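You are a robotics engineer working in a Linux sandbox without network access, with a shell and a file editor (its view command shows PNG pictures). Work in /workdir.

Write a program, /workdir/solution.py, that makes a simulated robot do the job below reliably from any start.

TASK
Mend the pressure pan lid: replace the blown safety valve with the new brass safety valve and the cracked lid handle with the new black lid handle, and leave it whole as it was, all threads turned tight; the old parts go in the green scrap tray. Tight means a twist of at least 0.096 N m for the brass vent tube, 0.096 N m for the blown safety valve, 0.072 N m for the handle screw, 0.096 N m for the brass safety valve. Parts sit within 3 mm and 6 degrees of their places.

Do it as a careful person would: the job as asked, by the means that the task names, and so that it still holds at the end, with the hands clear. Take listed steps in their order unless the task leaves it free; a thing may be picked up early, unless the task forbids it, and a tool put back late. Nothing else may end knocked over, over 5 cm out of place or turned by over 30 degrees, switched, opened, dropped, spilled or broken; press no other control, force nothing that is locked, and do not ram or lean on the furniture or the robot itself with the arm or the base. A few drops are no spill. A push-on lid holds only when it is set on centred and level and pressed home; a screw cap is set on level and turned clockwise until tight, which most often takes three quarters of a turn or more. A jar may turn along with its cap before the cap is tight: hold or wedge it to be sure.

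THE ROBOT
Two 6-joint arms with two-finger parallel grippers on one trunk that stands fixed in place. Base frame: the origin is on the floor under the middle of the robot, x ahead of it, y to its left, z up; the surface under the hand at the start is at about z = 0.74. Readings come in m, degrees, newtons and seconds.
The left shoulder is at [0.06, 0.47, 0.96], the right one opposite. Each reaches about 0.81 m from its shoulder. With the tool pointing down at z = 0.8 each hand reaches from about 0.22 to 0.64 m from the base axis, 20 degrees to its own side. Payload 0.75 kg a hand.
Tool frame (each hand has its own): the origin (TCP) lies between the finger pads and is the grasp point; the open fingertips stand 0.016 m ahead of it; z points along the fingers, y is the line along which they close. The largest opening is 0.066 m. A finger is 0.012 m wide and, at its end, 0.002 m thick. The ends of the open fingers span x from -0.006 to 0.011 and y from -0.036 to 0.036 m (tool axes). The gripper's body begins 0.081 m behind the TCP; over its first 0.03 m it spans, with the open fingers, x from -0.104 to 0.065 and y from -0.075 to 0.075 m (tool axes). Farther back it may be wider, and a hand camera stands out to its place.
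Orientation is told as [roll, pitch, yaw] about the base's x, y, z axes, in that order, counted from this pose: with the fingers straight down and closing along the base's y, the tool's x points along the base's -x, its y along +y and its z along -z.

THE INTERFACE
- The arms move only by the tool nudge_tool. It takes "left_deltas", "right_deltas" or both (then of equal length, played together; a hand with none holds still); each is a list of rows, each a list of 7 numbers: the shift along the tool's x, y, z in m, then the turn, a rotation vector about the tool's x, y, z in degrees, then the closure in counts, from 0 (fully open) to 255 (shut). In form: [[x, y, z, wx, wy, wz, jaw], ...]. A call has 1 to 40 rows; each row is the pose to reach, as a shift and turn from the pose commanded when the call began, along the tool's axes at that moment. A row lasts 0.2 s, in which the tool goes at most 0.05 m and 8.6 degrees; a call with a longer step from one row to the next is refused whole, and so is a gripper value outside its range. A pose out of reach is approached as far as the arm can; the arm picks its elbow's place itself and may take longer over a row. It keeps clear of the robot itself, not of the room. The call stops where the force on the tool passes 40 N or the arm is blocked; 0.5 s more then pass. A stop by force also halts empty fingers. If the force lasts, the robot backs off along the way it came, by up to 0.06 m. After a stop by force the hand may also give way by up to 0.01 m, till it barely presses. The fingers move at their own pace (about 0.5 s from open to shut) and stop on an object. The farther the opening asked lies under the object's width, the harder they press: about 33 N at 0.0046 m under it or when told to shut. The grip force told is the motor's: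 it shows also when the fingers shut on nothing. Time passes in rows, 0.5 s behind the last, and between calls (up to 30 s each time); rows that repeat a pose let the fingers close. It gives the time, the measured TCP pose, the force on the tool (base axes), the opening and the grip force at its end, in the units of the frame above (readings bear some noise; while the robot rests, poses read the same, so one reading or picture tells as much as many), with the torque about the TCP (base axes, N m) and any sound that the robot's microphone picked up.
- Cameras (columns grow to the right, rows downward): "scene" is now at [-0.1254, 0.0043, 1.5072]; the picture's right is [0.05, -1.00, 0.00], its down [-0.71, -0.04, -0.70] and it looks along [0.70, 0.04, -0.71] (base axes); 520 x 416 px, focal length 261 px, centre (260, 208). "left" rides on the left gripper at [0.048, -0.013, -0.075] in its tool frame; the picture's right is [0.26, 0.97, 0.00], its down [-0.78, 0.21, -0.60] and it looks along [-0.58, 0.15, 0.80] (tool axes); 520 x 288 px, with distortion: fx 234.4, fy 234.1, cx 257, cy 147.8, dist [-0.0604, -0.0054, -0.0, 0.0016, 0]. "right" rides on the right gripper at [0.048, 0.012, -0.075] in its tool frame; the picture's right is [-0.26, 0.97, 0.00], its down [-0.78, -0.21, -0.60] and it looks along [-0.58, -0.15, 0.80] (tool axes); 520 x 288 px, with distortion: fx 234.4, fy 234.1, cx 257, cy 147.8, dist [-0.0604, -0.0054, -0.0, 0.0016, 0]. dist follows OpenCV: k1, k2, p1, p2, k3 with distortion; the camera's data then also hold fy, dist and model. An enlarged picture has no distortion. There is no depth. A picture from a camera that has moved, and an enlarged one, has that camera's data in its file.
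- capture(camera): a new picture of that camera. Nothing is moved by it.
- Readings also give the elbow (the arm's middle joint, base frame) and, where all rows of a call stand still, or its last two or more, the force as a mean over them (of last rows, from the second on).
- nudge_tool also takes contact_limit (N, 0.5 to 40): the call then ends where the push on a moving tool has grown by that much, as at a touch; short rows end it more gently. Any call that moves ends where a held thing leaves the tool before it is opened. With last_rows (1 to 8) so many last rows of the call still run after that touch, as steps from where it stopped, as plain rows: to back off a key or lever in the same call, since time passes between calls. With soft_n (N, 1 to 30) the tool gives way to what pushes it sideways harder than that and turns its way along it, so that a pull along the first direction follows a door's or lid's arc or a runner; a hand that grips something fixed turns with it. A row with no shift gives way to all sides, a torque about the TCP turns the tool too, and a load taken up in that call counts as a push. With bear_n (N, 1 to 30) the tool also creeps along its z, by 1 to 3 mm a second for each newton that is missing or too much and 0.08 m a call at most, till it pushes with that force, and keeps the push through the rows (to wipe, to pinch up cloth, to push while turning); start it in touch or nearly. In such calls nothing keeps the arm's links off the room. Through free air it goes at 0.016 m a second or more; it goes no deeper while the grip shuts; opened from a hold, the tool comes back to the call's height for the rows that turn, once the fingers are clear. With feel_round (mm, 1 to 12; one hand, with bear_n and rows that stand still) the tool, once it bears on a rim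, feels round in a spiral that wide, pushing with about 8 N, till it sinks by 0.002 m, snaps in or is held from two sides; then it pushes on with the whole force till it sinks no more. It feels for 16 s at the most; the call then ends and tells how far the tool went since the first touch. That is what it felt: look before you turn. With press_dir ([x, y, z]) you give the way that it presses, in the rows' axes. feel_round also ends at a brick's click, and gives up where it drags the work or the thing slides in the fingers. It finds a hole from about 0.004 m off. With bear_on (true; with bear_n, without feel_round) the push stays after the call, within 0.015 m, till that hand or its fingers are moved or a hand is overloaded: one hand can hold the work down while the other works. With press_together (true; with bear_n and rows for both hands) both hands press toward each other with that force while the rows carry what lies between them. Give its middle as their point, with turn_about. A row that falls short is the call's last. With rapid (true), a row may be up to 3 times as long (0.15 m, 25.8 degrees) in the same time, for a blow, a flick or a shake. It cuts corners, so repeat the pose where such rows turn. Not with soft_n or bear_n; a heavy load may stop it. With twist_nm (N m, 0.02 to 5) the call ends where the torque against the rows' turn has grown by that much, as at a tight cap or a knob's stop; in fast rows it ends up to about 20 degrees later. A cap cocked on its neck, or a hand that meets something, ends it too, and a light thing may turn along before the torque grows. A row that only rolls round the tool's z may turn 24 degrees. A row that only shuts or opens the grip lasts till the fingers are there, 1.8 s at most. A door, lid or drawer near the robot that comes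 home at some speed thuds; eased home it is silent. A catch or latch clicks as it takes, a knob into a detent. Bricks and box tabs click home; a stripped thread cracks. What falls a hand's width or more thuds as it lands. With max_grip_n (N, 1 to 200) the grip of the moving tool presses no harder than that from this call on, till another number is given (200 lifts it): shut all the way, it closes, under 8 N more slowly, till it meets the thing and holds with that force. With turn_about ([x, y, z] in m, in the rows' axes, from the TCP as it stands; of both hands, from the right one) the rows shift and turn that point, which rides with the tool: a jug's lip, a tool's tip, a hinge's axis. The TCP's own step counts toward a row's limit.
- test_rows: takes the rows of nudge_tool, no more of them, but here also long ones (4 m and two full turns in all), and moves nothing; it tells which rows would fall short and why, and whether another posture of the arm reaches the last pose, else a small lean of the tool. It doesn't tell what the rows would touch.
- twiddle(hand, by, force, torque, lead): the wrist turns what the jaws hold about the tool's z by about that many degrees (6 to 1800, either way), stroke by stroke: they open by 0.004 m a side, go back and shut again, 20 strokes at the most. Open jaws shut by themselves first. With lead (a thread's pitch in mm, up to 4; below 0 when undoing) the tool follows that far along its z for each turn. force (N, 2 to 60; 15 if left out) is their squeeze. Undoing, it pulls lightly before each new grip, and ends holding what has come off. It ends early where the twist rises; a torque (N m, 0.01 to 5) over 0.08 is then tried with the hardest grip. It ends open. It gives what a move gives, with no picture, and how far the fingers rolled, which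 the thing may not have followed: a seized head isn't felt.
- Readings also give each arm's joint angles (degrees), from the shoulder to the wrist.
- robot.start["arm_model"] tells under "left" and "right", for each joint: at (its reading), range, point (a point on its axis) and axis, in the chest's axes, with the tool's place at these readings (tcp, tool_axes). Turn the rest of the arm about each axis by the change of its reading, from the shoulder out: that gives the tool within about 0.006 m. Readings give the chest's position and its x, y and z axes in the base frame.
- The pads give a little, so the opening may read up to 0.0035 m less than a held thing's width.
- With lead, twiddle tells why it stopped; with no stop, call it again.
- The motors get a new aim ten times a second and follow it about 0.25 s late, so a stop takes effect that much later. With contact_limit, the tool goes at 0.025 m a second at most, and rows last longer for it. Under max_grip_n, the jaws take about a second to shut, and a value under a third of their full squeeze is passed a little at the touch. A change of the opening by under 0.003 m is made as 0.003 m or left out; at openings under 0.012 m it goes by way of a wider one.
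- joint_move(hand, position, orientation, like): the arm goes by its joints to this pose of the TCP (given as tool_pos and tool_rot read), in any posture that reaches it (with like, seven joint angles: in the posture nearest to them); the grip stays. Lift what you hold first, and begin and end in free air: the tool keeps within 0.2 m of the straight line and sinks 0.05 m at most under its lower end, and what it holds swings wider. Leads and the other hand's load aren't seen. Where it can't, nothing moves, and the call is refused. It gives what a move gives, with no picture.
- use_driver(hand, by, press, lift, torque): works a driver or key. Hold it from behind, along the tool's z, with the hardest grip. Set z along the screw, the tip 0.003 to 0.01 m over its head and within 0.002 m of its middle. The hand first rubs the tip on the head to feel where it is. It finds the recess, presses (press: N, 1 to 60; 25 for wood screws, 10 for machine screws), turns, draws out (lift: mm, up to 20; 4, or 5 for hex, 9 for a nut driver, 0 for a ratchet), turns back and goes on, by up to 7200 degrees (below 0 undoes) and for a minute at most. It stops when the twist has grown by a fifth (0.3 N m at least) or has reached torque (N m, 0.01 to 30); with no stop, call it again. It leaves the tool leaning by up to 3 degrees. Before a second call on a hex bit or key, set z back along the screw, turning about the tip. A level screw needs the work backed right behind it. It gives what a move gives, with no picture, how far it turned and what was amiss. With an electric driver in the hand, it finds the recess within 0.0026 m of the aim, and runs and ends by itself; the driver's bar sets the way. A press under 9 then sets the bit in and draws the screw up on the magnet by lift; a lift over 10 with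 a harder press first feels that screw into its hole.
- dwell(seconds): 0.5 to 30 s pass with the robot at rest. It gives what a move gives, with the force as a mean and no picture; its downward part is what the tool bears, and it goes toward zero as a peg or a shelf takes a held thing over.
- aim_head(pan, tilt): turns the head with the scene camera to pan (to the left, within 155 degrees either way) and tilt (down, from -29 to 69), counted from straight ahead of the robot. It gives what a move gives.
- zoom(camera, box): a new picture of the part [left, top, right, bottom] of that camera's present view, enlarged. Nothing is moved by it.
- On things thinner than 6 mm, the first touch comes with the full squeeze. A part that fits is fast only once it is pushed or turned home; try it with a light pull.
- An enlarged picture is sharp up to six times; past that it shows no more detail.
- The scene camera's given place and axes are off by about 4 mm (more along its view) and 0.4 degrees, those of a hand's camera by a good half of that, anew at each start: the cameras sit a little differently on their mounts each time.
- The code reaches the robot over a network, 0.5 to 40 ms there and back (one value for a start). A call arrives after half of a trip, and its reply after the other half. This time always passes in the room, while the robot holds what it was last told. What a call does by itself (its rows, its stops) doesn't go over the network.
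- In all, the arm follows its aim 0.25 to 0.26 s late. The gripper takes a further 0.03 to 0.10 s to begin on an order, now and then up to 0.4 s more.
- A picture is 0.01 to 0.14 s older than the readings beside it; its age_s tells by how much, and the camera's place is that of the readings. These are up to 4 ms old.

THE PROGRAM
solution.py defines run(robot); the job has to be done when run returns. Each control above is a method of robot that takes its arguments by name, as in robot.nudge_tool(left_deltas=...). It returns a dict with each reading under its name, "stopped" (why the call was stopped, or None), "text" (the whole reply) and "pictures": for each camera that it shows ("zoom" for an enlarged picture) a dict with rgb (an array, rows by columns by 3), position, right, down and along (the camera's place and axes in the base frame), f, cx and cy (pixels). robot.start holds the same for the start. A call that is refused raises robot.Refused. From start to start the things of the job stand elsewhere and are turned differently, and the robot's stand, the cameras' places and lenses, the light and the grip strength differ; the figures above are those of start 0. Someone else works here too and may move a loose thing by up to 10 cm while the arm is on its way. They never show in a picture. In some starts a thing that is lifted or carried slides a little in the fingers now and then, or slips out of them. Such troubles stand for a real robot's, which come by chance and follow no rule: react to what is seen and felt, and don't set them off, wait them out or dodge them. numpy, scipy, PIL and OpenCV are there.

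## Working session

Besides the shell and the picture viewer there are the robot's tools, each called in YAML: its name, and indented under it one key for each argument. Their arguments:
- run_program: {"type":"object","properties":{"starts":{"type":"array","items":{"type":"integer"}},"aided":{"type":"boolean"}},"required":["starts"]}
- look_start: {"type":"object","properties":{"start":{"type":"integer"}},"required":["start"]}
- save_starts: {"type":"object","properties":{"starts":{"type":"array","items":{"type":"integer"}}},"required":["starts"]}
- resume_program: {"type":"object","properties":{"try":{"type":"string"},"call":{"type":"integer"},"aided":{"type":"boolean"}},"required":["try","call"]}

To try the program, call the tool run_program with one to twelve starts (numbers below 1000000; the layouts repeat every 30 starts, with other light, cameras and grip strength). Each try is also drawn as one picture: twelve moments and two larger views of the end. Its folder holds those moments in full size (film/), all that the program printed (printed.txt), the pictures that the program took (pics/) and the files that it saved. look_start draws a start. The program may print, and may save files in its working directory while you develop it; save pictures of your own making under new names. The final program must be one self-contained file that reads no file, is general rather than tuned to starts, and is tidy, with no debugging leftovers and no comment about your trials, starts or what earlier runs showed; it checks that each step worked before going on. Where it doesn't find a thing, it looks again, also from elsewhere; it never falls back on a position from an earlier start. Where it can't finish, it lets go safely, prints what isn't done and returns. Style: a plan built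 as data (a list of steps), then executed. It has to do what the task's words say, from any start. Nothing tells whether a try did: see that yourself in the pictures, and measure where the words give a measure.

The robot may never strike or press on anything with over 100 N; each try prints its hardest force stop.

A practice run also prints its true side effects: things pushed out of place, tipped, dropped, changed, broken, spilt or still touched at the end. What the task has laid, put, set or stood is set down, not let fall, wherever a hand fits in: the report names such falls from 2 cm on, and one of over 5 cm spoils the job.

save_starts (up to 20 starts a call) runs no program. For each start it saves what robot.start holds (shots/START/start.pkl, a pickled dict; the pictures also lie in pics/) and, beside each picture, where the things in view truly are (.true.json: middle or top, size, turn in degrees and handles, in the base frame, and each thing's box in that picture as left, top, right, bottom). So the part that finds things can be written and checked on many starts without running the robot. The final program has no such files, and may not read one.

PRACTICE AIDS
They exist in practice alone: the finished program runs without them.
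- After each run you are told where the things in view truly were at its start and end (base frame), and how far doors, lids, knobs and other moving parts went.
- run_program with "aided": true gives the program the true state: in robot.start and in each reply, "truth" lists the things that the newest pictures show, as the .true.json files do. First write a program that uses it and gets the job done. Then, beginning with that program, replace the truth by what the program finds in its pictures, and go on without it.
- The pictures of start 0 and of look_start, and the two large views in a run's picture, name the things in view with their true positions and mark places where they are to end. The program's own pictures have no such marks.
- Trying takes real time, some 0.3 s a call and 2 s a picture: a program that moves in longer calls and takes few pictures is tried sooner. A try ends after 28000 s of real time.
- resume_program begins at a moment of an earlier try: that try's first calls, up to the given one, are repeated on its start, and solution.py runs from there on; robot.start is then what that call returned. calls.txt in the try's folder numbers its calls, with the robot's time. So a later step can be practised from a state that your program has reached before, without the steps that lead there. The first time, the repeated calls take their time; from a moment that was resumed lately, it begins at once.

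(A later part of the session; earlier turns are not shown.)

```bash
cd /workdir && cat src/80_job.py src/90_plan.py
```

```text
# ---------------------------------------------------------------- the steps of the job

class Job(Hands):
    """Each step first sees what is left of it to do, so that it can be tried again."""

    home = None

    def survey(self):
        for arm in self.arms:
            if not arm.calibrated:
                arm.calibrate()
        for base in self.bases:
            if base.seat is None:
                self.locate(base)
        self.map_table()
        self.visit(self.left, self.tray)
        if self.things["new valve"] not in self.known():
            self.search(self.things["new valve"])

    def recover(self):
        """After a setback: free the hands of what they don't hold, and find what has gone astray."""
        for arm in self.arms:
            thing = self.held(arm)
            if thing and arm.grip(0.0) < 0.5 * MM:
                thing.put(None, thing.place)
                thing.lost = True
            elif not thing and arm.height() < TABLE + 0.1:
                arm.bear()
                self.withdraw(arm, max(arm.opening + 6 * MM, 0.014) if arm.jaw == SHUT else None)
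        for thing in self.things.values():
            if thing.lost and thing in self.bases:
                self.locate(thing)
            elif thing.lost:
                self.search(thing)

    def pull_in(self):
        """Slide the lid to where the left hand can stand upright over its screws."""
        arm, lid = self.left, self.lid
        self.visit(arm, lid)
        self.home = lid.place if self.home is None else self.home

        def beyond(place):
            return max(arm.distance(carry(place, post.seat[:3, 3])) for post in (OUTER, VENT)) - 0.52

        def cost(place):
            far = self.right.distance(carry(place, (0.175, 0, 0))) - 0.58
            return (gap(place, lid.place)[0] / 0.1 + (gap(place, lid.place)[1] / 30) ** 2
                    + (max(beyond(place), 0) / 0.01) ** 2 + (max(far, 0) / 0.04) ** 2)

        if beyond(lid.place) > 0.018:
            options = [shift(x * MM, y * MM) @ lid.place @ spin(turned)
                       for x, y, turned in product(range(-160, 21, 10), range(-60, 161, 10), range(-24, 25, 8))]
            self.drag_lid(next(place for place in sorted(options, key=cost) if self.can_slide(place)))
            if beyond(lid.place) > 0.035:
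                raise Trouble("the lid is still too far away")

    def put_back(self):
        """Slide the lid to where it stood."""
        distance, angle = gap(self.lid.place, self.home)
        if (distance > 0.015 or angle > 8) and self.can_slide(self.home):
            self.drag_lid(self.home)

    def store(self, part, side, tray):
        """Set a part down in a tray."""
        arm, tray = getattr(self, side), self.things[tray]
        if part.holder is not tray:
            self.undo(part)
            self.bring(part, arm, Spot(tray, self.free_seats(part, tray, part.kind.rests[0], [arm])))

    def shelve(self, part):
        """Stand a screw in the rack."""
        if part.holder is not self.tray or part.seat[2, 2] < 0.95:
            self.undo(part)
            self.bring(part, self.left, self.rack(part))

    def misfit(self, part, seat):
        """How far the screw holes of the handle or the guard lie from where they are at a seat on the lid."""
        holes = [INNER.seat[:3, 3], OUTER.seat[:3, 3]]
        off = carry(part.seat, holes) - carry(seat, holes)
        return np.linalg.norm(off[:, :2], axis=1).max() if part.holder is self.lid and off[:, 2].max() < 2.6 * MM else np.inf

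    def mount(self, part, under, depth, within):
        """Put the handle on the lid's studs, or the guard on the handle."""
        def seat():
            return self.things[under].seat if under else np.eye(4)

        if self.misfit(part, seat()) > within * MM:
            self.bring(part, self.left, Spot(self.lid, [seat()], depth * MM))
        if self.misfit(part, seat()) < 4 * MM:
            middle = carry(part.seat, part.kind.foot)
            part.seat = flat(*middle[:2], part.kind.foot[2], yaw_of(part.seat)) @ pose(-part.kind.foot) if under else seat()
            self.lid.stray = NUDGED
            self.examine(self.left, self.lid, part.focus)
            self.examine(self.left, part, slacks=LYING_FLAT)
        if self.misfit(part, seat()) > within * MM:
            raise Trouble(f"the {part.name} does not sit in its place")

    def stands(self, part):
        """Whether a screw or valve is in its hole."""
        if not part.post or part.holder is not self.lid:
            return False
        length = part.kind.thread.length
        return (np.linalg.norm((part.seat - part.post.seat)[:2, 3]) < 3 * MM and part.seat[2, 2] > 0.97
                and part.rise < length + min(0.6 * (-part.kind.foot[2] - length), 3.5 * MM))

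    def insert(self, part):
        """Stand a screw or valve in its hole, on the start of its thread."""
        if not self.stands(part):
            covers = [self.things[name] for name in ("guard", "new handle") if part.kind is SCREWS]
            hole = np.mean([carry(seat, part.post.seat[:3, 3]) for seat in [cover.seat for cover in covers] or [np.eye(4)]], 0)
            seat = shift(*hole[:2], part.post.seat[2, 3] + part.kind.thread.length)
            self.bring(part, self.left, Spot(self.lid, [seat @ spin(heading) for heading in range(0, 360, 30)],
                                             -part.kind.foot[2] - part.kind.thread.length))
        if not self.stands(part):
            raise Trouble(f"the {part.name} does not stand in its hole")

    # ------------------------------------------------------------ turning

    def engage(self, part, sign):
        """Have the open fingers round a screw or valve. Gives the roll at which to grip it for a stroke.
        A screw's head is so flat that the fingertips have to rest on the guard while it is near its seat."""
        arm, post, thread = self.left, part.post, part.kind.thread
        slacks = [((0.6 * MM, 0.6 * MM, 1.5 * MM), (2, 2, 13 if thread.period else 0.1))]
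        wide = thread.opening + 7 * MM

        def hover():
            return np.clip(0.6 * (part.rise - (1.6 if sign > 0 else 0.7) * MM), 0, 2 * MM)

        def tool():
            return self.lid.place @ pose((part.seat - post.seat)[:3, 3] * (1, 1, 0) + hover() * UP) @ post.tool

        if gap(arm.place, tool())[0] > 8 * MM:
            self.approach(arm, part, tool, wide, slacks)
        for attempt in range(7):
            resting = not thread.period and hover() < 0.3 * MM
            if resting:
                arm.sink(carry(tool(), TIP)[2] - 1.2 * MM)
                arm.bear(post.rest)
            self.examine(arm, part, slacks=slacks)
            miss = arm.miss(tool(), TIP)
            aside, high = np.linalg.norm(miss[:2]), abs(miss[2]) > thread.leeway + 0.3 * MM
            if aside < thread.leeway * (1 + 0.15 * attempt) and not high and abs(miss[5]) < 3:
                break
            if aside > 3 * MM or high and resting:
                arm.grip(wide)
                arm.plumb(carry(tool(), TIP)[2] + 4 * MM)
                arm.settle(shift(0, 0, 3 * MM) @ tool())
                self.descend(arm, tool())
            elif high:
                arm.plumb(carry(tool(), TIP)[2])
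            arm.line_up(tool(), within=0.5 * thread.leeway)
        else:
            raise Trouble(f"the fingers do not get round the {part.name}")
        arm.set_jaw(thread.opening)
        if thread.period:
            start = -0.4 * sign * post.half
            return start + wrap(yaw_of(arm.place) - yaw_of(part.place) - start, thread.period)
        return -sign * post.half

    def wind(self, part, degrees):
        """Note that a part has been turned clockwise by so much."""
        thread = part.kind.thread
        rise = np.clip(part.rise - degrees / 360 * thread.pitch, 0, thread.length)
        part.seat = shift(0, 0, rise) @ part.post.seat @ spin(yaw_of(part.seat) - degrees)
        part.wound += degrees
        self.lid.stray = NUDGED

    def grips_it(self, part):
        return -2.6 * MM < self.left.opening - part.kind.thread.width < 3 * MM

    def let_go(self, part):
        """Open the fingers and roll back to the middle of the stroke."""
        self.left.grip(part.kind.thread.opening)
        self.left.roll(wrap(yaw_of(self.left.place) - yaw_of(self.lid.place @ part.post.tool)))

    def spin_to(self, part, sign, goal):
        """Turn a part that runs easily till `wound` has come to a goal. The part's height keeps that count honest."""
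        arm, half, thread = self.left, part.post.half, part.kind.thread
        for _ in range(int(abs(goal - part.wound) / (10 * half)) + 4):
            if sign * (goal - part.wound) <= 0:
                return
            start = self.engage(part, sign)
            seen = 360 * (thread.length + 0.3 * MM - part.rise + sign * 0.6 * MM) / thread.pitch
            if sign > 0 or seen > 0:
                part.wound = sign * min(sign * part.wound, sign * seen)
            rolled = 0.0
            for _ in range(2):
                count = int(np.clip(np.ceil(sign * (goal - part.wound) / (2 * half)), 1, 4 if thread.period else 5))
                starts = [start] + [-sign * half] * (count - 1)
                sound = not arm.strokes([angle - rolled for angle in starts], sign * half - rolled) and self.grips_it(part)
                if sound or sign > 0:
                    self.wind(part, sum(sign * half - angle for angle in starts))
                if not sound or sign * (goal - part.wound) <= 0:
                    break
                start, rolled = -sign * half, sign * half
            self.let_go(part)
        raise Trouble(f"the {part.name} does not turn as it should")

    def wrench(self, part, sign, **options):
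        """One slow stroke with the lid pressed down. Tells whether it was stopped, and how far the lid came along."""
        arm, post, start = self.left, part.post, self.engage(part, sign)
        heading, touching = yaw_of(self.lid.place), arm.touching
        arm.roll(start)
        arm.grip(0.0)
        if not self.grips_it(part):
            self.let_go(part)
            return False, 0.0
        arm.bear(part.kind.thread.press)
        before = yaw_of(arm.place)
        stopped = arm.roll(sign * post.half - start, pace=5.0, **options)
        self.wind(part, wrap(before - yaw_of(arm.place)))
        arm.bear(post.rest if touching else 0)
        self.let_go(part)
        self.lid.stray = (2 * MM, 0.5 * post.half)
        self.examine(arm, self.lid, part.focus)
        along = wrap(heading - yaw_of(self.lid.place))
        self.wind(part, -along)
        return bool(stopped), sign * along

    def undo(self, part):
        """Unscrew a part till it stands loose in its hole."""
        if self.stands(part) and part.wound > -0.1 * part.full - 220:
            for _ in range(6):
                if part.wound > part.full - 50:
                    self.wrench(part, -1)
            self.spin_to(part, -1, -0.1 * part.full - 220)
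            self.withdraw(self.left, part.kind.thread.opening)

    def run_down(self, part):
        """Screw a part in till shortly before its seat."""
        self.insert(part)
        self.spin_to(part, 1, part.full - 130)

    def tighten(self, part):
        """Turn a part till it has stopped the wrist, or taken the lid along, twice in a row."""
        firm = 0
        for _ in range(int(500 / part.post.half)):
            stopped, along = self.wrench(part, 1, twist_nm=part.kind.thread.twist)
            firm = firm + 1 if stopped or along > 8 else 0
            if firm == 2:
                part.seat = part.post.seat @ spin(yaw_of(part.seat))
                return self.withdraw(self.left, part.kind.thread.opening)
        raise Trouble(f"the {part.name} does not get tight")


# ---------------------------------------------------------------- the plan

Step = namedtuple("Step", "text skill part details", defaults=(None, ()))
PLAN = [
    Step("find the things", Job.survey),
    Step("pull the lid within reach", Job.pull_in),
    Step("undo the outer screw", Job.undo, "outer screw"),
    Step("undo the inner screw", Job.undo, "inner screw"),
    Step("stand the inner screw in the rack", Job.shelve, "inner screw"),
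    Step("stand the outer screw in the rack", Job.shelve, "outer screw"),
    Step("lay the guard in the repair tray", Job.store, "guard", ("left", "repair tray")),
    Step("lay the cracked handle in the scrap tray", Job.store, "cracked handle", ("right", "scrap tray")),
    Step("undo the blown valve", Job.undo, "blown valve"),
    Step("put the blown valve in the scrap tray", Job.store, "blown valve", ("right", "scrap tray")),
    Step("stand the new valve in its hole", Job.insert, "new valve"),
    Step("screw the new valve in", Job.run_down, "new valve"),
    Step("tighten the new valve", Job.tighten, "new valve"),
    Step("put the new handle on", Job.mount, "new handle", (None, 5.4, 2.5)),
    Step("put the guard on", Job.mount, "guard", ("new handle", 0.0, 1.3)),
    Step("stand the outer screw in its hole", Job.insert, "outer screw"),
    Step("stand the inner screw in its hole", Job.insert, "inner screw"),
    Step("screw the inner screw in", Job.run_down, "inner screw"),
    Step("tighten the inner screw", Job.tighten, "inner screw"),
    Step("screw the outer screw in", Job.run_down, "outer screw"),
    Step("tighten the outer screw", Job.tighten, "outer screw"),
    Step("slide the lid back", Job.put_back),
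]
TRIES = 6


def execute(job, plan):
    """Work through the steps, each with several tries. Gives those that are left."""
    left, setbacks, shaken = list(plan), Counter(), False
    while left and setbacks[left[0].text] < TRIES:
        step = left[0]
        try:
            if shaken:
                job.recover()
            step.skill(job, *([job.things[step.part]] if step.part else []), *step.details)
            left, shaken = left[1:], False
        except (Trouble, job.link.robot.Refused) as trouble:
            print(f"Setback in '{step.text}': {trouble}")
            setbacks[step.text] += 1
            shaken = True
    return left


def run(robot):
    job = Job(robot)
    left = execute(job, PLAN)
    for arm in job.arms:
        job.park(arm)
    print("Not done: " + "; ".join(step.text for step in left) if left else "The lid is mended.")
```

```bash
cd /workdir && cat src/40_arm.py
```

```text
# ---------------------------------------------------------------- the arms

JOINTS = [0, 1, 3, 4, 5, 6]
LEAD_UP = np.array([0.10, 0.52, 0.32, 0.10, 0.12, 0.10])
LEAD_DOWN = np.array([0.10, 0.98, 0.30, 0.10, 0.12, 0.10])
LEAD_AT_REST = (LEAD_UP - LEAD_DOWN) / 2
SOFTNESS = np.array([0.1, 0.22, 0.18, 0.0, 0.0, 0.0])
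OFFSET_DOUBT = np.array([1.0, 1.0, 1.0, 2.0, 2.0, 2.0])
STICK = np.array([0.08, 0.12, 0.12, 0.10, 0.10, 0.10])
JOINT_CHOICES = [[j for j in range(6) if k >> j & 1] for k in range(1, 64)]
SHUT = 255.0
WRIST = np.array([0.0, 0.0, -0.2])


def jaw_for(opening):
    return float(np.interp(opening / MM, [0.0, 11.8, 14.0, 26.9, 45.1, 66.1], [SHUT, 210, 200, 150, 80, 0]))


class Trouble(Exception):
    """A step did not work."""


class Link:
    """Calls the robot and keeps its newest readings."""

    def __init__(self, robot):
        self.robot, self.now, self.arms = robot, robot.start, []

    def call(self, control, **arguments):
        reply = getattr(self.robot, control)(**arguments)
        if "left_tool_pos" in reply:
            self.now = reply
            for arm in self.arms:
                arm.read()
        return reply

    def picture(self, camera):
        return self.call("capture", camera=camera)["pictures"][camera]

    def enlarged(self, camera, lens, point, span):
        """A picture that is about `span` high at a point. `lens` is the camera's whole view."""
        times = min(lens.height / (span * lens.scale(point)), 6.0)
        if times < 1.1:
            return self.picture(camera)
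        half = np.array([lens.width, lens.height]) / times / 2
        middle = np.clip(lens.project(point), half, (lens.width, lens.height) - half)
        corners = [float(x) for x in (*(middle - half), *(middle + half))]
        return self.call("zoom", camera=camera, box=corners)["pictures"]["zoom"]


class Chain:
    """The kinematics of one arm, angles in degrees."""

    def __init__(self, model, chest):
        self.zero = np.array(model["at"])[JOINTS]
        self.limits = np.array(model["range"])[JOINTS]
        self.points = carry(chest, np.array(model["point"])[JOINTS])
        self.axes = unit(np.array(model["axis"])[JOINTS]) @ chest[:3, :3].T
        u, _, v = np.linalg.svd(np.array(model["tool_axes"]).T)
        self.end = chest @ pose(model["tcp"], u @ v)

    def walk(self, joints):
        """The tool's pose, and a point on each joint's axis with its direction."""
        motion, points, axes = np.eye(4), [], []
        for point, axis, angle in zip(self.points, self.axes, joints - self.zero):
            points.append(carry(motion, point)), axes.append(motion[:3, :3] @ axis)
            rot = turn(axis * angle)
            motion = motion @ pose(point - rot @ point, rot)
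        return motion @ self.end, np.array(points), np.array(axes)

    def forward(self, joints):
        return self.walk(joints)[0]

    def slopes(self, joints, point):
        """How a point that rides with the tool shifts (m) and turns (degrees) for a degree of each joint."""
        _, points, axes = self.walk(joints)
        return np.vstack([np.radians(np.cross(axes, point - points)).T, axes.T])

    def solve(self, goal, joints):
        """The joint angles nearest to the given ones that reach a pose, or None."""
        joints, weights = np.array(joints, float), np.array([300.0] * 3 + [1.0] * 3)
        for _ in range(25):
            here = self.forward(joints)
            miss = twist_of(goal @ inv(here), here[:3, 3]) * weights
            if np.abs(miss).max() < 2e-3:
                return joints
            slopes = self.slopes(joints, here[:3, 3]) * weights[:, None]
            step = np.linalg.solve(slopes.T @ slopes + 1e-4 * np.eye(6), slopes.T @ miss)
            joints += step * min(1.0, 20 / max(np.abs(step).max(), 1e-9))
        return None


def between(a, b, share):
    return pose(a[:3, 3] + share * (b[:3, 3] - a[:3, 3]),
                turn(share * turn_of(b[:3, :3] @ a[:3, :3].T)) @ a[:3, :3])


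def gap(a, b):
    """How far two poses lie apart, in m and in degrees."""
    return np.linalg.norm(a[:3, 3] - b[:3, 3]), np.linalg.norm(turn_of(a[:3, :3].T @ b[:3, :3]))


class Arm:
    """One arm with its hand and camera.

    The joints truly stand a few degrees off their readings; `offsets` is learnt from every look at a
    thing that lies level. They also stick, so `aim`, their command, is kept ahead of them."""

    def __init__(self, link, side):
        self.link, self.side = link, side
        start = link.robot.start
        chest = pose(start["chest position"], np.array(start["chest axes"], float).T)
        self.chain = Chain(start["arm_model"][side], chest)
        self.offsets, self.doubt = np.zeros(6), np.diag(OFFSET_DOUBT ** 2)
        self.learnt_at = None
        self.jaw, self.touching, self.calibrated = 0.0, False, False
        self.read()
        self.lens = View(start["pictures"][side])
        self.mount = inv(self.told) @ self.lens.camera
        self.aim = self.joints + self.felt_lead()
        link.arms.append(self)

    def reading(self, name):
        return np.array(self.link.now[f"{self.side}_{name}"], float)

    def read(self):
        rot = Rotation.from_euler("xyz", self.reading("tool_rot"), degrees=True).as_matrix() @ DOWNWARD
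        self.told = pose(self.reading("tool_pos"), rot)
        angles = self.reading("joint angles")[JOINTS]
        solved = self.chain.solve(self.told, angles)
        self.joints = angles if solved is None else solved
        self.opening = float(self.reading("opening"))
        self.force = self.reading("mean force" if f"{self.side}_mean force" in self.link.now else "wrist_force")
        self.torque = float(-self.reading("torque") @ rot[:, 2])

    def felt_lead(self):
        """How far the commands lead the joints, by the force reading. Friction shows in it only by half."""
        wrist = self.chain.walk(self.joints)[1][4]
        torques = -np.degrees(self.force @ self.chain.slopes(self.joints, wrist)[:3])
        return SOFTNESS * torques * (1 if self.touching else 2)

    @property
    def place(self):
        return self.chain.forward(self.joints + self.offsets)

    def distance(self, points):
        """How far points lie from the shoulder, seen from above."""
        return np.linalg.norm((points - self.chain.points[0])[..., :2], axis=-1)

    def joints_for(self, goal, near):
        joints = self.chain.solve(goal, near + self.offsets)
        return None if joints is None else joints - self.offsets

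    def posture(self, goal):
        """The joint angles that reach a pose with the elbow up and the wrist bent down, or None."""
        chain, joints = self.chain, self.chain.zero.copy()
        if self.distance(carry(goal, WRIST)) > 0.59:
            return None
        bearings = [np.degrees(np.arctan2(*(a[:3, 3] - chain.points[0])[1::-1])) for a in (chain.end, goal)]
        joints[0] += (bearings[1] - bearings[0]) * np.sign(chain.axes[0][2])
        here, _, axes = chain.walk(joints)
        rest = goal[:3, :3] @ (align(here[:3, 2], goal[:3, 2]) @ here[:3, :3]).T
        joints[5] += turn_of(rest) @ goal[:3, 2] * np.sign(axes[5] @ here[:3, 2])
        joints = self.joints_for(goal, joints)
        if joints is None:
            return None
        joints[5] = wrap(joints[5])
        inside = (joints > chain.limits[:, 0] + 4) & (joints < chain.limits[:, 1] - 4)
        return joints if inside.all() and joints[2] > 25 and joints[4] > 8 and abs(joints[3]) < 110 else None

    def strain(self, goal):
        """How awkward a pose is for the arm: 0 where it is easy, infinite out of reach."""
        joints = self.posture(goal)
        if joints is None:
            return np.inf
        over = np.array([72 - joints[2], joints[2] - 140, 35 - joints[4], joints[4] - 110,
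                         abs(joints[3]) - 55, abs(joints[5]) - 145])
        return float(((np.maximum(over, 0) / 12) ** 2).sum() + (joints[5] / 250) ** 2)

    # ------------------------------------------------------------ moving

    def set_jaw(self, opening):
        if opening is not None:
            self.jaw = jaw_for(opening)

    def play(self, aims, jaws=None, **options):
        """One call through the given joint commands. Gives why it was stopped, or None."""
        back = inv(self.chain.forward(self.aim))
        steps = [back @ self.chain.forward(aim) for aim in aims]
        jaws = [self.jaw] * len(aims) if jaws is None else jaws
        rows = [[float(x) for x in (*step[:3, 3], *turn_of(step[:3, :3]), jaw)] for step, jaw in zip(steps, jaws)]
        stopped = self.link.call("nudge_tool", **{f"{self.side}_deltas": rows}, **options)["stopped"]
        lead = self.felt_lead()
        if not stopped:
            asked = aims[-1] - self.joints
            lead = asked if self.touching else np.where(SOFTNESS > 0, (asked + lead) / 2, np.clip(asked, -LEAD_UP, LEAD_UP))
        self.aim = self.joints + lead
        return stopped

    def run(self, aims, jaws=None):
        stopped = self.play(aims, jaws)
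        if stopped:
            raise Trouble(f"the {self.side} arm stopped: {stopped}")

    def route(self, goals, pace, turn_pace):
        """Joint commands along straight lines through the goals, each joint led by what it sticks."""
        aims, here, joints, lead = [], self.place, self.joints, self.aim - self.joints
        for goal in goals:
            length, angle = gap(here, goal)
            rows = int(max(1, np.ceil(length / pace), np.ceil(angle / turn_pace)))
            for row in range(1, rows + 1):
                reached = self.joints_for(between(here, goal, row / rows), joints)
                if reached is None:
                    raise Trouble(f"a place is out of the {self.side} arm's reach")
                way = reached - joints
                lead = lead + np.minimum(np.abs(way) * rows / 0.1, 1) * (np.where(way > 0, LEAD_UP, -LEAD_DOWN) - lead)
                aims.append(reached + lead)
                joints = reached
            here = goal
        return aims

    def move(self, *goals, opening=None, pace=0.025, turn_pace=6.0):
        self.set_jaw(opening)
        self.touching = False
        aims = self.route(goals, pace, turn_pace)
        for part in np.array_split(np.array(aims), int(np.ceil(len(aims) / 24))):
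            self.run(list(part))

    def push(self, newtons):
        """What the joint commands must lead by to press straight down."""
        return -newtons * SOFTNESS * np.degrees(self.chain.slopes(self.joints, self.told[:3, 3])[2])

    def bear(self, newtons=0.0):
        """Take the strain off the joints, so that they don't creep on, and leave a push straight down."""
        self.touching = newtons > 0
        self.play([self.joints + LEAD_AT_REST + self.push(newtons)] * 3)

    def step(self, chosen, by, rows=1):
        """Turn only the chosen joints."""
        aim, way = self.joints + LEAD_AT_REST, np.zeros(6)
        aim[chosen] = self.joints[chosen] + np.where(by > 0, LEAD_UP[chosen], -LEAD_DOWN[chosen])
        way[chosen] = by
        rows = max(rows, int(np.ceil(np.abs(by).sum() / 3)))
        self.run([aim + way * min(row / rows, 1) for row in range(rows + 2)])

    def slopes(self, point):
        return self.chain.slopes(self.joints + self.offsets, carry(self.place, point))

    def miss(self, goal, point):
        """The shift and turn, in the base frame, that would take a point of the tool to its goal."""
        return twist_of(goal @ inv(self.place), carry(self.place, point))

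    def settle(self, goal, point=TIP, within=1.2 * MM):
        """Small steps, each by the joints that suit it best, till the tool is near its goal."""
        self.touching = False
        weights = np.array([1 / within] * 3 + [1.5] * 3)
        for _ in range(4):
            want, slopes = self.miss(goal, point) * weights, self.slopes(point) * weights[:, None]
            if np.abs(want).max() < 1:
                break
            options = []
            for chosen in JOINT_CHOICES:
                part = slopes[:, chosen]
                step = np.linalg.lstsq(part, want, rcond=None)[0]
                options.append((((part @ step - want) ** 2).sum() + ((part * STICK[chosen]) ** 2).sum(), chosen, step))
            _, chosen, step = min(options, key=lambda option: option[0])
            self.step(chosen, 0.9 * step)

    def line_up(self, goal, point=TIP, sinking=False, within=0.35 * MM):
        """Turn the wrist, which hardly sticks, till a point of the tool is right over its goal, or till
        `sink` would take it there."""
        self.touching = False
        weights = np.array([1 / within, 1 / within, 2.5])
        for _ in range(7):
            miss, slopes = self.miss(goal, point), self.slopes(point)
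            way = slopes[:, 1] / slopes[2, 1] if sinking else np.eye(6)[2]
            miss = (miss - way * miss[2])[[0, 1, 5]] * weights
            slopes = (slopes - np.outer(way, slopes[2]))[[0, 1, 5], 3:] * weights[:, None]
            if np.abs(miss).max() < 1:
                break
            by = np.linalg.solve(slopes.T @ slopes + 0.3 * np.eye(3), slopes.T @ miss)
            useful = np.abs(by) * np.linalg.norm(slopes, axis=0) > 0.4
            if useful.any():
                self.step(np.arange(3, 6)[useful], by[useful])

    def height(self, point=TIP):
        return carry(self.place, point)[2]

    def plumb(self, level, point=TIP):
        """Take a point straight up or down to a height, by the shoulder and the wrist alone."""
        way = level - self.height(point)
        self.touching = False
        by = np.linalg.lstsq(self.slopes(point)[:3, [1, 3, 4]], way * UP, rcond=0.05)[0]
        self.step([1, 3, 4], by, rows=1 + int(abs(way) / (3 * MM)))

    def sink(self, level, point=TIP, spare=0.0):
        """Lower a point to a height by the shoulder alone, pressing lightly on what stops it. Gives how
        far above that height it stays."""
        for extra in (0.0, spare):
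            way = level - self.height(point)
            if way < -0.3 * MM:
                self.touching = True
                self.step([1], np.array([(way - extra) / self.slopes(point)[2, 1]]), rows=1 + int(-way / (2.5 * MM)))
        return self.height(point) - level

    def grip(self, opening):
        """Move only the fingers. Gives the opening reached."""
        self.set_jaw(opening)
        self.play([self.aim] * 2)
        return self.opening

    def rolled(self, degrees):
        """The present command with the hand rolled clockwise, as seen from above."""
        _, _, axes = self.chain.walk(self.joints)
        return self.aim + np.r_[np.zeros(5), degrees * np.sign(axes[5] @ self.told[:3, 2])]

    def roll_rows(self, start, end, jaw, pace=23.5, push=0.0):
        steps = max(1, int(np.ceil(abs(end - start) / pace)))
        return [(self.rolled(start + (end - start) * (k + 1) / steps) + push, jaw) for k in range(steps)]

    def strokes(self, starts, end):
        """For each start: roll there with open fingers, grip and roll to `end`, in degrees from the present roll.
        Ends holding. Gives why it was stopped, or None."""
        rows, angle = [], 0.0
        for start in starts:
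            rows += self.roll_rows(angle, angle, self.jaw) + self.roll_rows(angle, start, self.jaw) + self.roll_rows(start, start, SHUT)
            rows += self.roll_rows(start, end, SHUT) + self.roll_rows(end, end, SHUT)
            angle = end
        return self.play(*zip(*rows))

    def roll(self, degrees, pace=23.5, **options):
        """Roll clockwise and stay. Gives why the roll was stopped, or None."""
        aims = [aim for aim, _ in self.roll_rows(0.0, degrees, self.jaw, pace)]
        return self.play(aims + aims[-1:], **options)

    # ------------------------------------------------------------ seeing

    def views(self, point, *spans):
        """Pictures that are about so high at a point."""
        self.lens.camera = self.place @ self.mount
        return [View(self.link.enlarged(self.side, self.lens, point, span), self.lens.camera) for span in spans]

    def in_view(self):
        """The hand, as something that hides other things."""
        return hand(self.opening), self.place, 1.0 * MM

    def sight(self, views, model, place, about, strays, others):
        """Fit a thing that lies level, and improve the joint offsets by it. Each of `strays` is a guess at
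        how far (m, degrees) it may lie from `place`; the later ones serve where the first fits poorly."""
        doubt = np.zeros((10, 10))
        doubt[:6, :6] = self.doubt
        if self.learnt_at is not None:
            travel = np.abs(self.joints - self.learnt_at)
            doubt[:6, :6] += np.diag(0.02 ** 2 + (0.004 * travel) ** 2 + (0.002 * travel[:5].sum()) ** 2)
        slopes = np.zeros((6, 10))
        slopes[:, :6] = -self.chain.slopes(self.joints + self.offsets, carry(place, about))
        slopes[:3, 6:9], slopes[5, 9] = np.eye(3), 1.0
        slopes = np.kron(np.eye(2), place[:3, :3].T) @ slopes
        priors = [doubt + np.diag([0.0] * 6 + [far, far, 0.4 * MM, turned]) ** 2 for far, turned in strays]
        spreads = [slopes @ prior @ slopes.T + doubts(0.2 * MM, 0.1) for prior in priors]
        seen, which = find_any(views, model, place, spreads, about, others)
        if seen.score < FAIR:
            return seen
        gain = priors[which] @ slopes.T @ np.linalg.inv(spreads[which])
        change = gain @ twist_of(inv(place) @ seen.place, about)
        self.doubt = (priors[which] - gain @ (spreads[which] - seen.doubt) @ gain.T)[:6, :6]
        before = self.place
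        self.offsets, self.learnt_at = self.offsets + change[:6], self.joints
        for view in views:
            view.camera = self.place @ self.mount
        found = self.place @ inv(before) @ seen.place
        level = spin(yaw_of(found))
        seen.place = pose(carry(found, about) - carry(level, about)) @ level
        return seen

    def calibrate(self):
        """Find how the camera sits on its mount, from how it sees the fingers."""
        about, groups = np.array([0.003, 0, 0.016]), []
        for opening in (0.014, 0.05):
            self.grip(opening)
            tips = [about] if opening < 0.02 else [about + (0, side * self.opening / 2, 0) for side in (-1, 1)]
            views = [self.views(carry(self.place, tip - (0, 0, 0.006)), 0.034)[0] for tip in tips]
            for view in views:
                view.camera, view.model = self.mount, fingers(self.opening)
            groups += views
        tries = [fit(groups, None, place, doubts(3 * MM, 0.25), self.mount[:3, 3], expected=np.eye(4), start=3 * MM)
                 for _, place in seek(groups[0], groups[0].model, [np.eye(4)], 7 * MM, about, grain=0.3 * MM)]
        best = max(tries, key=score_of)
        if best.score < FAIR:
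            raise Trouble(f"the {self.side} camera does not show the fingers clearly")
        self.mount, self.calibrated = inv(best.place) @ self.mount, True
```

```bash
cd /workdir && cat src/30_models.py src/50_things.py src/60_bench.py
```

```text
# ---------------------------------------------------------------- the things, in mm
# Every part of the lid is drawn where it sits on the whole lid: origin on the table under the lid's
# middle, x along the handle. Screws and valves have their origin under the middle of the head.

def sections(*cuts):
    return [(x, side * y, z) for x, y, heights in cuts for side in (-1, 1) for z in heights]


def pair(corners, opening, **options):
    return [Solid([(x, side * (opening / MM / 2 + y), z) for x, y, z in corners], **options) for side in (-1, 1)]


def basin(half_x, half_y, corner, wall, top, chamfer=0):
    """A tray: its outline, its floor and its four walls."""
    outline = [p for x in (-1, 1) for y in (-1, 1) for z, inset in ((0, chamfer), (2 * chamfer, 0), (top, 0))
               for p in circle(corner - inset, z, x * (half_x - corner), y * (half_y - corner), 24)]
    return ([Solid(outline, fold=60, blocks=False), box(-half_x + 3, half_x - 3, half_y - 3, 0, 4, weight=0)]
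            + [box(side * half_x, side * (half_x - wall), half_y - corner / 2, 0, top, weight=0) for side in (-1, 1)]
            + [box(corner / 2 - half_x, half_x - corner / 2, wall / 2, 0, top, side * (half_y - wall / 2), weight=0)
               for side in (-1, 1)])


FINGER_END = [(-1.7, -0.07, 16), (8.34, -0.07, 16), (-1.7, 1.5, 16), (8.34, 1.5, 16)]
FINGER_TIP = FINGER_END + [(-12.2, 2.8, -14), (13, 2.8, -14), (-4, 19, -14), (14.2, 14.8, -14)]
FINGER = FINGER_END + [(-30.4, 7.8, -66), (21.1, 7.8, -66), (-8, 49.3, -66), (24.4, 37.8, -66)]
KNUCKLE = [(x, y, z) for y in (9, 27) for x, z in ((15, -24.5), (21.5, -39), (27.7, -51), (12, -70), (0, -70))]
FINGER_POINTS = np.vstack([samples(pair(FINGER_TIP, 0)[1:], 3.5 * MM), samples(pair(FINGER, 0)[1:] + pair(KNUCKLE, 0)[1:], 12 * MM)])
BODY_POINTS = MM * np.array([(x, y, -74) for x in np.linspace(-110, 70, 10) for y in np.linspace(-80, 80, 7)]
                            + [(x, y, -115) for x in (-110, 70) for y in np.linspace(-80, 80, 7)]
                            + [(x, y, -57) for x in (45, 70) for y in (-35, 0, 35)])
TIP = np.array([0.0, 0.0, 16 * MM])


def fingers(opening):
    return pair(FINGER_TIP, opening, fold=180)


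def hand(opening):
    return pair(FINGER, opening, weight=0) + pair(KNUCKLE, opening, weight=0)


def hand_points(opening):
    finger = FINGER_POINTS + (0, opening / 2, 0)
    return np.vstack([finger, finger * (1, -1, 1), BODY_POINTS])


SCREW = [lathe([(4.5, 0), (4.5, 2.8), (3.64, 4)]), Ring(0, 0, 4, 2.75), lathe([(2, -18), (2.5, -17.3), (2.5, 0)], fold=60)]
VALVE = [lathe([(10.35, 0), (10.35, 10.9)], n=6), lathe([(4.45, 10.9), (4.45, 12)]), lathe([(3.9, -7), (3.9, 0)])]
GUARD = [box(77, 121, 13, 50, 52), box(121, 123, 16.8, 50, 72)] + [Ring(x, 0, 52, 3.33) for x in (86, 110)]
HANDLE = [box(74, 124, 15, 36, 50),
          rounded(sections((36, 9.24, (53.2, 54.4)), (71.1, 11.94, (53.2, 54.4))), 3),
          rounded(sections((127.5, 10.7, (36.1, 46)), (160.6, 8.07, (36.1, 46))), 4),
          rounded(sections((160.6, 8.07, (36.1, 46)), (242, 11.4, (36.1, 46)), (247.4, 9.25, (36.1, 46)),
                           (250.9, 5.7, (36.1, 46))), 4),
          rounded(sections((235.9, 7.55, (3, 36)), (245.2, 7.55, (3, 36))), 3)]
HANDLE += [Ring(x, 0, 50, 3.16) for x in (86, 110)]
LID = [lathe([(98.3, 0), (98.3, 17.9)], n=96), lathe([(88.05, 20.3), (75.1, 26.6)], n=96),
       lathe([(11, 26.7), (9.5, 36.4)]), lathe([(10.5, 28.7), (9.53, 36.4)], 46), Ring(46, 0, 36.4, 4.4),
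       box(75.4, 121.8, 13.55, 21, 36), lathe([(14.67, 46.7), (14.67, 67.85), (7.8, 71.4)]), lathe([(7.8, 71.4), (7.8, 80.7)])]
LID += [part for x in (86, 110) for part in (lathe([(4.82, 36), (4.82, 39.8), (4, 41.45)], x), Ring(x, 0, 41.45, 2.6))]
RACK_TOP, RACK_HOLES = 19.0, ((-30.3, 3.1), (-70.4, 3.1), (-115.5, 4.45))
TRAY = basin(160, 110, 17, 5, 12.5) + [box(-134, -12.3, 13, 4, RACK_TOP), box(-66.3, -50.6, 19.5, 4, 40, 65.5)]
TRAY += [Ring(x, 0, RACK_TOP, radius, weight=2) for x, radius in RACK_HOLES]
SCRAP = basin(149.3, 79.2, 14, 4, 29, 2)
DRIVER = moved([lathe([(10, -101), (15.5, -95), (16, -55), (14, -30), (10.5, -17)], n=24, fold=180),
                lathe([(10.5, -17), (11, -5), (7, 0)], n=24, fold=180), lathe([(2.5, 0), (2.5, 102)], n=12, fold=180)],
               pose((0, 0, 13 * MM), turn((0, 93.4, 0))))


# ---------------------------------------------------------------- what is known of the things

Grip = namedtuple("Grip", "tool width cost")
Thread = namedtuple("Thread", "pitch length period width opening leeway press twist")
Post = namedtuple("Post", "seat tool half rest")


def grips(pinches, pads):
    """All ways to hold a thing, each as the tool's pose in the thing's frame. A pinch is a point, the line
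    to close along, the width there and a cost; a pad is where that point lies on the fingers, and a cost."""
    for point, line, width, cost in pinches:
        for y in (unit(line), -unit(line)):
            for angle in np.arange(0, 360, 7.5):
                x = turn(y * angle) @ unit(np.cross(y, UP + (1e-6, 0, 0)))
                rot = np.array([x, y, np.cross(x, y)]).T
                for across, deep, extra in pads:
                    tool = pose(np.array(point) * MM - rot @ (TIP + (across * MM, 0, -deep * MM)), rot)
                    yield Grip(tool, width * MM, cost + extra)


def round_about(point, angles, width, cost=0.0):
    return [(point, turn((0, 0, angle))[:, 0], width, cost) for angle in angles]


class Kind:
    """One sort of thing: where to look at it (`focus`, in pictures so high), the point that goes first into
    its seat (`foot`), how to hold it, and which of its sides can lie down."""

    def __init__(self, model, focus, spans, foot=(0, 0, 0), pinches=(), pads=(), downs=(), thread=None):
        self.model, self.spans, self.thread = model, spans, thread
        self.focus, self.foot = np.array(focus) * MM, np.array(foot) * MM
        self.grips = list(grips(pinches, pads))
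        self.spins = range(0, 360, thread.period or 30) if thread else [0]
        corners = np.vstack([part.points for part in model])
        self.size = np.ptp(corners, axis=0).max()
        self.points = samples(model, self.size / 16)
        faces, self.middle = ConvexHull(corners).equations[:, :3], (corners.min(0) + corners.max(0)) / 2

        def lying(tilt):
            return shift(*-carry(tilt, self.middle)[:2], -carry(tilt, corners)[:, 2].min()) @ tilt

        self.rests = [lying(pose(rot=align(faces[(faces @ unit(down)).argmax()], -UP))) for down in downs]
        self.leans = [lying(pose(rot=turn((0, tilt, 0))) @ spin(angle)) for tilt in (22, 45, 65, 90, 115, 135, 158)
                      for angle in range(0, thread.period or 1, 30)] if thread else self.rests

    def turned(self, postures):
        """Postures in all the headings, some degrees apart, in which they look different."""
        def period(posture):
            return self.thread.period or 1 if self.thread and abs(posture[2, 2]) > 0.99 else 360
        return [spin(heading) @ posture for posture in postures for heading in range(0, period(posture), 15 if self.size < 0.1 else 5)]


X, Y = np.eye(3)[:2]
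SCREWS = Kind(SCREW, (0, 0, -4), (0.10, 0.036), (0, 0, -18), round_about((0, 0, 1.5), range(0, 180, 30), 9.0),
              [(2, 3.5, 0), (5, 3.5, 0.3), (2, 2, 0.6), (5, 2, 0.9)], [(1, 0, -0.1), UP], Thread(0.8 * MM, 4.8 * MM, None, 9 * MM, 0.013, 1.0 * MM, 6, 0.13))
VALVES = Kind(VALVE, (0, 0, 3), (0.10, 0.04), (0, 0, -7),
              round_about((0, 0, 5.5), (30, 90, 150), 17.9) + round_about((0, 0, 5.5), (0, 60, 120), 20.7, 2.0),
              [(2, 6, 0), (4, 4, 0.4), (5, 2.5, 1.0)], [-UP, (0.866, 0.5, 0), UP], Thread(1.3 * MM, 4.0 * MM, 60, 18 * MM, 0.028, 1.6 * MM, 14, 0.2))
GUARDS = Kind(GUARD, (105, 0, 54), (0.11, 0.055), (98, 0, 50),
              [((122, 0, 63), Y, 33.6, 0), ((100, 0, 51), Y, 26, 3), ((88, 0, 51), UP, 2, 3), ((122, 0, 64), X, 2, 3)],
              [(2.5, 6, 0), (4, 3, 1)], [-UP, X, Y, -Y, (-0.41, 0, 0.91)])
HANDLES = Kind(HANDLE, (112, 0, 48), (0.2, 0.075), (98, 0, 36),
               [((x, 0, z), line, width, cost) for x, z, cost in ((112, 44, 0), (140, 41, 0.3), (175, 41, 0.5))
                for line, width in ((Y, 30), (UP, 16))], [(3, 5.5, 0), (4, 3, 1)], [(-0.2, 0, -1), Y, -Y, UP])
LIDS = Kind(LID, (85, 0, 45), (0.2, 0.06), pinches=[((95, 0, 40), Y, 30, 0)], pads=[(3, 10, 0), (3, 3, 1)])
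TRAYS = Kind(TRAY, (-50, 0, 19), (0.2, 0.06))
SCRAPS = Kind(SCRAP, (0, 0, 15), (0.3,))
DRIVERS = Kind(DRIVER, (-50, 0, 15), (0.2,))


def work_pose(x, z, lean=0.0):
    return shift(x * MM, 0, z * MM) @ pose(rot=turn((0, -lean, 0)) @ DOWNWARD) @ shift(0, 0, -TIP[2])


INNER = Post(shift(86 * MM, 0, 52 * MM), work_pose(87.2, 52.4), 19, 0)
OUTER = Post(shift(110 * MM, 0, 52 * MM), work_pose(110.4, 54.4, 13), 21, 4)
VENT = Post(shift(46 * MM, 0, 36.4 * MM), work_pose(47, 39.3), 30, 0)


class Thing:
    """A thing and its `seat` on its `holder`: a tray, the lid, an arm or, without one, the table."""

    def __init__(self, name, kind, holder=None, seat=None, post=None, seen=True):
        self.name, self.kind, self.holder, self.seat, self.post = name, kind, holder, seat, post
        self.seen, self.lost, self.score = seen, False, 0.0
        self.viewer, self.stray, self.hints = None, None, []
        self.wound = self.full if post and holder else 0.0

    @property
    def full(self):
        """The degrees that take a screw or valve from the start of its thread to its seat; `wound` counts them."""
        return 360 * self.kind.thread.length / self.kind.thread.pitch

    @property
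    def rise(self):
        return self.seat[2, 3] - self.post.seat[2, 3]

    @property
    def place(self):
        return self.seat if self.holder is None else self.holder.place @ self.seat

    @property
    def focus(self):
        return carry(self.place, self.kind.focus)

    def put(self, holder, place):
        self.holder, self.seat = holder, place if holder is None else inv(holder.place) @ place


class Spot:
    """Where a thing is to go: any of some seats on a holder, `depth` deep in a hole."""

    def __init__(self, holder, seats, depth=0.0):
        self.holder, self.seats, self.depth = holder, seats, depth

    def place(self, seat):
        return seat if self.holder is None else self.holder.place @ seat


class Lost(Trouble):
    """A thing is not where it was thought to be."""

    def __init__(self, thing):
        super().__init__(f"the {thing.name} is not where it was")
        thing.lost, thing.hints = True, [(thing.holder, thing.seat)]


# ---------------------------------------------------------------- the bench: seeing it and moving over it

STILL, NUDGED, UNSURE, WAY_OFF = (0.7 * MM, 0.4), (2 * MM, 2.0), (9 * MM, 4.0), (22 * MM, 6.0)
IN_HAND = [((1.2 * MM, 0.3 * MM, 1.2 * MM), (1.5, 3, 2)), ((4 * MM, 0.5 * MM, 4 * MM), (4, 14, 8))]
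LYING_FLAT = [((1.2 * MM, 1.2 * MM, 0.03 * MM), (0.03, 0.03, 2.5))]
AT_REST = [((1.5 * MM, 1.5 * MM, 0.6 * MM), (2, 2, 3)), ((8 * MM, 8 * MM, 1.5 * MM), (5, 5, 14))]


class Bench:
    """The two arms and what they know of the things on the table."""

    def __init__(self, robot):
        self.link = Link(robot)
        self.left, self.right = self.arms = Arm(self.link, "left"), Arm(self.link, "right")
        self.lid, self.tray, self.scrap = self.bases = (
            Thing("lid", LIDS), Thing("repair tray", TRAYS), Thing("scrap tray", SCRAPS))
        things = [*self.bases,
                  Thing("cracked handle", HANDLES, self.lid, np.eye(4)),
                  Thing("guard", GUARDS, self.lid, np.eye(4)),
                  Thing("inner screw", SCREWS, self.lid, INNER.seat, INNER),
                  Thing("outer screw", SCREWS, self.lid, OUTER.seat, OUTER),
                  Thing("blown valve", VALVES, self.lid, VENT.seat, VENT, seen=False),
                  Thing("new handle", HANDLES, self.tray, shift(-144.4 * MM, 65.9 * MM, 4 * MM)),
                  Thing("screwdriver", DRIVERS, self.tray, shift(0, -62.5 * MM, 4 * MM), seen=False),
                  Thing("new valve", VALVES, post=VENT)]
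        self.things = {thing.name: thing for thing in things}
        self.edges = None

    def other(self, arm):
        return self.right if arm is self.left else self.left

    def nearest_arm(self, point, rather=None):
        return min(self.arms, key=lambda arm: arm.distance(point) - 0.12 * (arm is (rather or self.left)))

    def known(self, *without):
        """The things whose place is known, but for the given ones and what rides on those."""
        def sure(thing):
            return not isinstance(thing, Thing) or (
                thing.seat is not None and not thing.lost and thing not in without and sure(thing.holder))
        return [thing for thing in self.things.values() if sure(thing)]

    def held(self, arm):
        return next((thing for thing in self.known() if thing.holder is arm), None)

    def solids(self, *without):
        return [part.moved(thing.place) for thing in self.known(*without) if thing.holder not in self.arms
                for part in thing.kind.model if part.blocks]

    def hiders(self, arm, point, *without):
        """What may stand between an arm's camera and a point."""
        return [arm.in_view()] + [(thing.kind.model, thing.place, (0.7 if thing.seen else 2) * MM) for thing in self.known()
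                                  if thing not in without and np.linalg.norm(thing.focus - point) < 0.1 + thing.kind.size]

    def whole(self, base, without=None):
        """The parts that have been seen to ride on a tray or the lid, and the model of it with them."""
        riders = [thing for thing in self.things.values()
                  if thing.holder is base and thing.seen and not thing.lost and thing is not without]
        return riders, base.kind.model + [part for thing in riders for part in moved(thing.kind.model, thing.seat)]

    # ------------------------------------------------------------ the hand cameras

    def sight(self, arm, views, base, point, without=None):
        """Correct the place of a tray or the lid, and the arm's joint offsets. Tells whether it was there."""
        for again in (False, True):
            riders, model = self.whole(base, without)
            strays = [base.stray, UNSURE] if base.viewer is arm else [UNSURE, WAY_OFF]
            seen = arm.sight(views, model, base.place, carry(inv(base.place), point), strays, self.hiders(arm, point, base, *riders))
            if seen.score < FAIR:
                return again
            base.seat, base.viewer, base.stray = seen.place, arm, STILL
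            loose = {thing: thing.seat for thing in riders if base is self.lid and not thing.post and seen.score < 0.7 and not again}
            for thing in loose:
                self.refit(arm, views, thing, LYING_FLAT)
            if all(gap(thing.seat, seat)[0] < 0.8 * MM for thing, seat in loose.items()):
                return True

    def refit(self, arm, views, thing, slacks):
        """Correct the place of a part. `slacks` say how far it may have shifted and turned: along the tool's
        axes if it is held, else along the table's. Tells whether it was there."""
        axes = thing.place[:3, :3].T @ (arm.place[:3, :3] if thing.holder is arm else np.eye(3))
        seen, _ = find_any(views, thing.kind.model, thing.place, [doubts(*slack, axes) for slack in slacks],
                           thing.kind.focus, self.hiders(arm, thing.focus, thing))
        if seen.score >= FAIR:
            thing.put(thing.holder, seen.place)
            thing.seen, thing.viewer, thing.score = True, arm, seen.score
            self.ground(arm, thing)
        return seen.score >= FAIR

    def ground(self, arm, thing):
        """A part on the bare table that seems to float or to be sunk in tells how far the arm's shoulder sags."""
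        hold, sag = inv(arm.place) @ thing.place, TABLE - carry(thing.place, thing.kind.points)[:, 2].min()
        if thing.holder is None and abs(sag) < 9 * MM:
            arm.offsets[1] += sag / arm.slopes(carry(hold, thing.kind.middle))[2, 1]
            thing.put(None, arm.place @ hold)

    def examine(self, arm, thing, point=None, slacks=AT_REST):
        """Look at a thing from where the hand is, and at what it lies on."""
        point = thing.focus if point is None else point
        views = arm.views(point, *thing.kind.spans)
        base = thing if thing in self.bases else thing.holder
        if base in self.bases and not self.sight(arm, views, base, point, None if base is thing else thing):
            raise Lost(base)
        if base is None and thing.viewer is not arm:
            slacks = slacks[1:]
        if base is not thing and not self.refit(arm, views[::-1] if base and thing.seen else views, thing, slacks):
            raise Lost(thing)

    def vantage(self, arm, point, height, side=0.0):
        """A pose from which the hand's camera has a clear view of a point."""
        way = point - arm.chain.points[0]
        facing = pose(point, turn((0, 0, np.degrees(np.arctan2(way[1], way[0])))))
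        poses = [facing @ pose(rot=turn((0, -lean, 0))) @ spin(side) @ pose(rot=DOWNWARD) @ shift(0, 0, -height - TIP[2])
                 for lean in (0, 12, 24, 36)]
        strains = [arm.strain(tool) + 0.5 * k for k, tool in enumerate(poses)]
        return poses[int(np.argmin(strains))]

    def visit(self, arm, thing):
        if thing.holder is None and thing not in self.bases and arm.learnt_at is None:
            self.visit(arm, min(self.bases, key=lambda base: arm.distance(base.focus)))
        self.travel(arm, self.vantage(arm, thing.focus, 0.06 if arm.learnt_at is not None else 0.09), 0.06)
        self.examine(arm, thing)

    # ------------------------------------------------------------ moving

    def outline(self, arm, opening=None):
        """Points of the hand and of what it holds, in the tool's frame."""
        thing = self.held(arm)
        if thing:
            return np.vstack([hand_points(arm.opening), carry(thing.seat, thing.kind.points)])
        return np.vstack([hand_points(arm.opening), hand_points(opening or arm.opening)])

    def travel(self, arm, goal, opening=None):
        """Go up, across and down again, no higher than it takes to clear everything."""
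        if self.other(arm).distance(self.other(arm).place[:3, 3]) > 0.3 and not self.parking:
            self.park(self.other(arm))
        end = arm.posture(goal)
        if end is None:
            raise Trouble(f"a place is out of the {arm.side} arm's reach")
        start, points, solids = arm.place, self.outline(arm, opening), self.solids()
        shares = np.linspace(0, 1, 2 + int(max(gap(start, goal)[0] / 0.02, np.abs(end - arm.joints).max() / 6)))
        path = [arm.chain.forward(arm.joints + arm.offsets + share * (end - arm.joints)) for share in shares]
        margin, level = (14 if self.held(arm) else 22) * MM, min(start[2, 3], goal[2, 3])
        for share, tool in zip(shares, path):
            tool[2, 3] = max(level, start[2, 3] + share * (goal[2, 3] - start[2, 3]))
            while clearance(solids, carry(tool, points), margin) < margin:
                level = tool[2, 3] = tool[2, 3] + 4 * MM
        for tool in path:
            tool[2, 3] = max(tool[2, 3], level)
        if level > start[2, 3] + 3 * MM:
            arm.move(path[0], pace=0.012)
        arm.move(*path[1:], opening=opening)
        if level > goal[2, 3] + 3 * MM:
            arm.move(goal, pace=0.012)

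    parking = False

    def park(self, arm):
        """Take an arm out of the way and out of the head camera's view."""
        goal = pose(arm.chain.points[0] * (1, 1.17, 0) + (0.22, 0, 1.08), DOWNWARD)
        if gap(arm.place, goal)[0] > 0.04:
            self.parking = True
            try:
                if arm.height() < TABLE + 0.12:
                    arm.move(shift(0, 0, 0.05) @ arm.place, pace=0.012)
                self.travel(arm, goal)
            finally:
                self.parking = False

    # ------------------------------------------------------------ finding room

    def room(self, points, solids):
        """How far points lie, seen from above, from what stands higher than they do."""
        out = np.ones(len(points))
        for solid in solids:
            if solid.points[:, 2].max() > points[0, 2]:
                hull = ConvexHull(solid.points[:, :2]).equations
                out = np.minimum(out, (points[:, :2] @ hull[:, :2].T + hull[:, 2]).max(1))
        return out

    def brink(self, points):
        """How far points lie from the table's edge."""
        return -(points[:, :2] @ self.edges[:, :2].T + self.edges[:, 2]).max(1)

    def free_seats(self, thing, holder, rest, arms, headings=range(0, 360, 45), margin=0.04, places=1):
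        """For each heading the best free seats on a tray's floor or the table, the best first."""
        if holder:
            half, frame = holder.kind.model[0].points.max(0) - 0.025, holder.place @ shift(0, 0, 4 * MM)
        else:
            half, frame = (0.22, 0.6), shift(0.42, 0.15, TABLE)
        grid = np.array([(x, y, 0) for x in np.arange(-half[0], half[0], 0.015) for y in np.arange(-half[1], half[1], 0.015)])
        middles, solids = carry(frame, grid), self.solids(thing)
        effort = np.linalg.norm(middles - thing.focus, axis=1) / 0.3
        for arm in arms:
            effort += (np.maximum(np.abs(arm.distance(middles) - 0.4) - 0.09, 0) / 0.05) ** 2
        options = []
        for heading in headings:
            shadow = carry(spin(heading) @ rest, thing.kind.points) * (1, 1, 0)
            shadow = shadow[np.unique((shadow / 0.018).round(), axis=0, return_index=True)[1]] + 5 * MM * UP
            points = carry(frame, (grid[:, None] + shadow).reshape(-1, 3))
            room = self.room(points, solids).reshape(len(grid), -1).min(1)
            brink = self.brink(points).reshape(len(grid), -1).min(1) if holder is None else 1.0
            cost = effort + 20 * np.maximum(1 - room / margin, 0) ** 2 + 100 * (room < 0.004) + (np.maximum(0.045 - brink, 0) / 0.005) ** 2
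            for _ in range(places):
                seat = frame @ flat(*grid[cost.argmin()], heading) @ rest
                options.append((cost.min(), inv(holder.place) @ seat if holder else seat))
                cost[np.linalg.norm(grid - grid[cost.argmin()], axis=1) < 0.13] = np.inf
        options.sort(key=lambda option: option[0])
        return [seat for cost, seat in options if cost < options[0][0] + (2 if holder else 12)]
```

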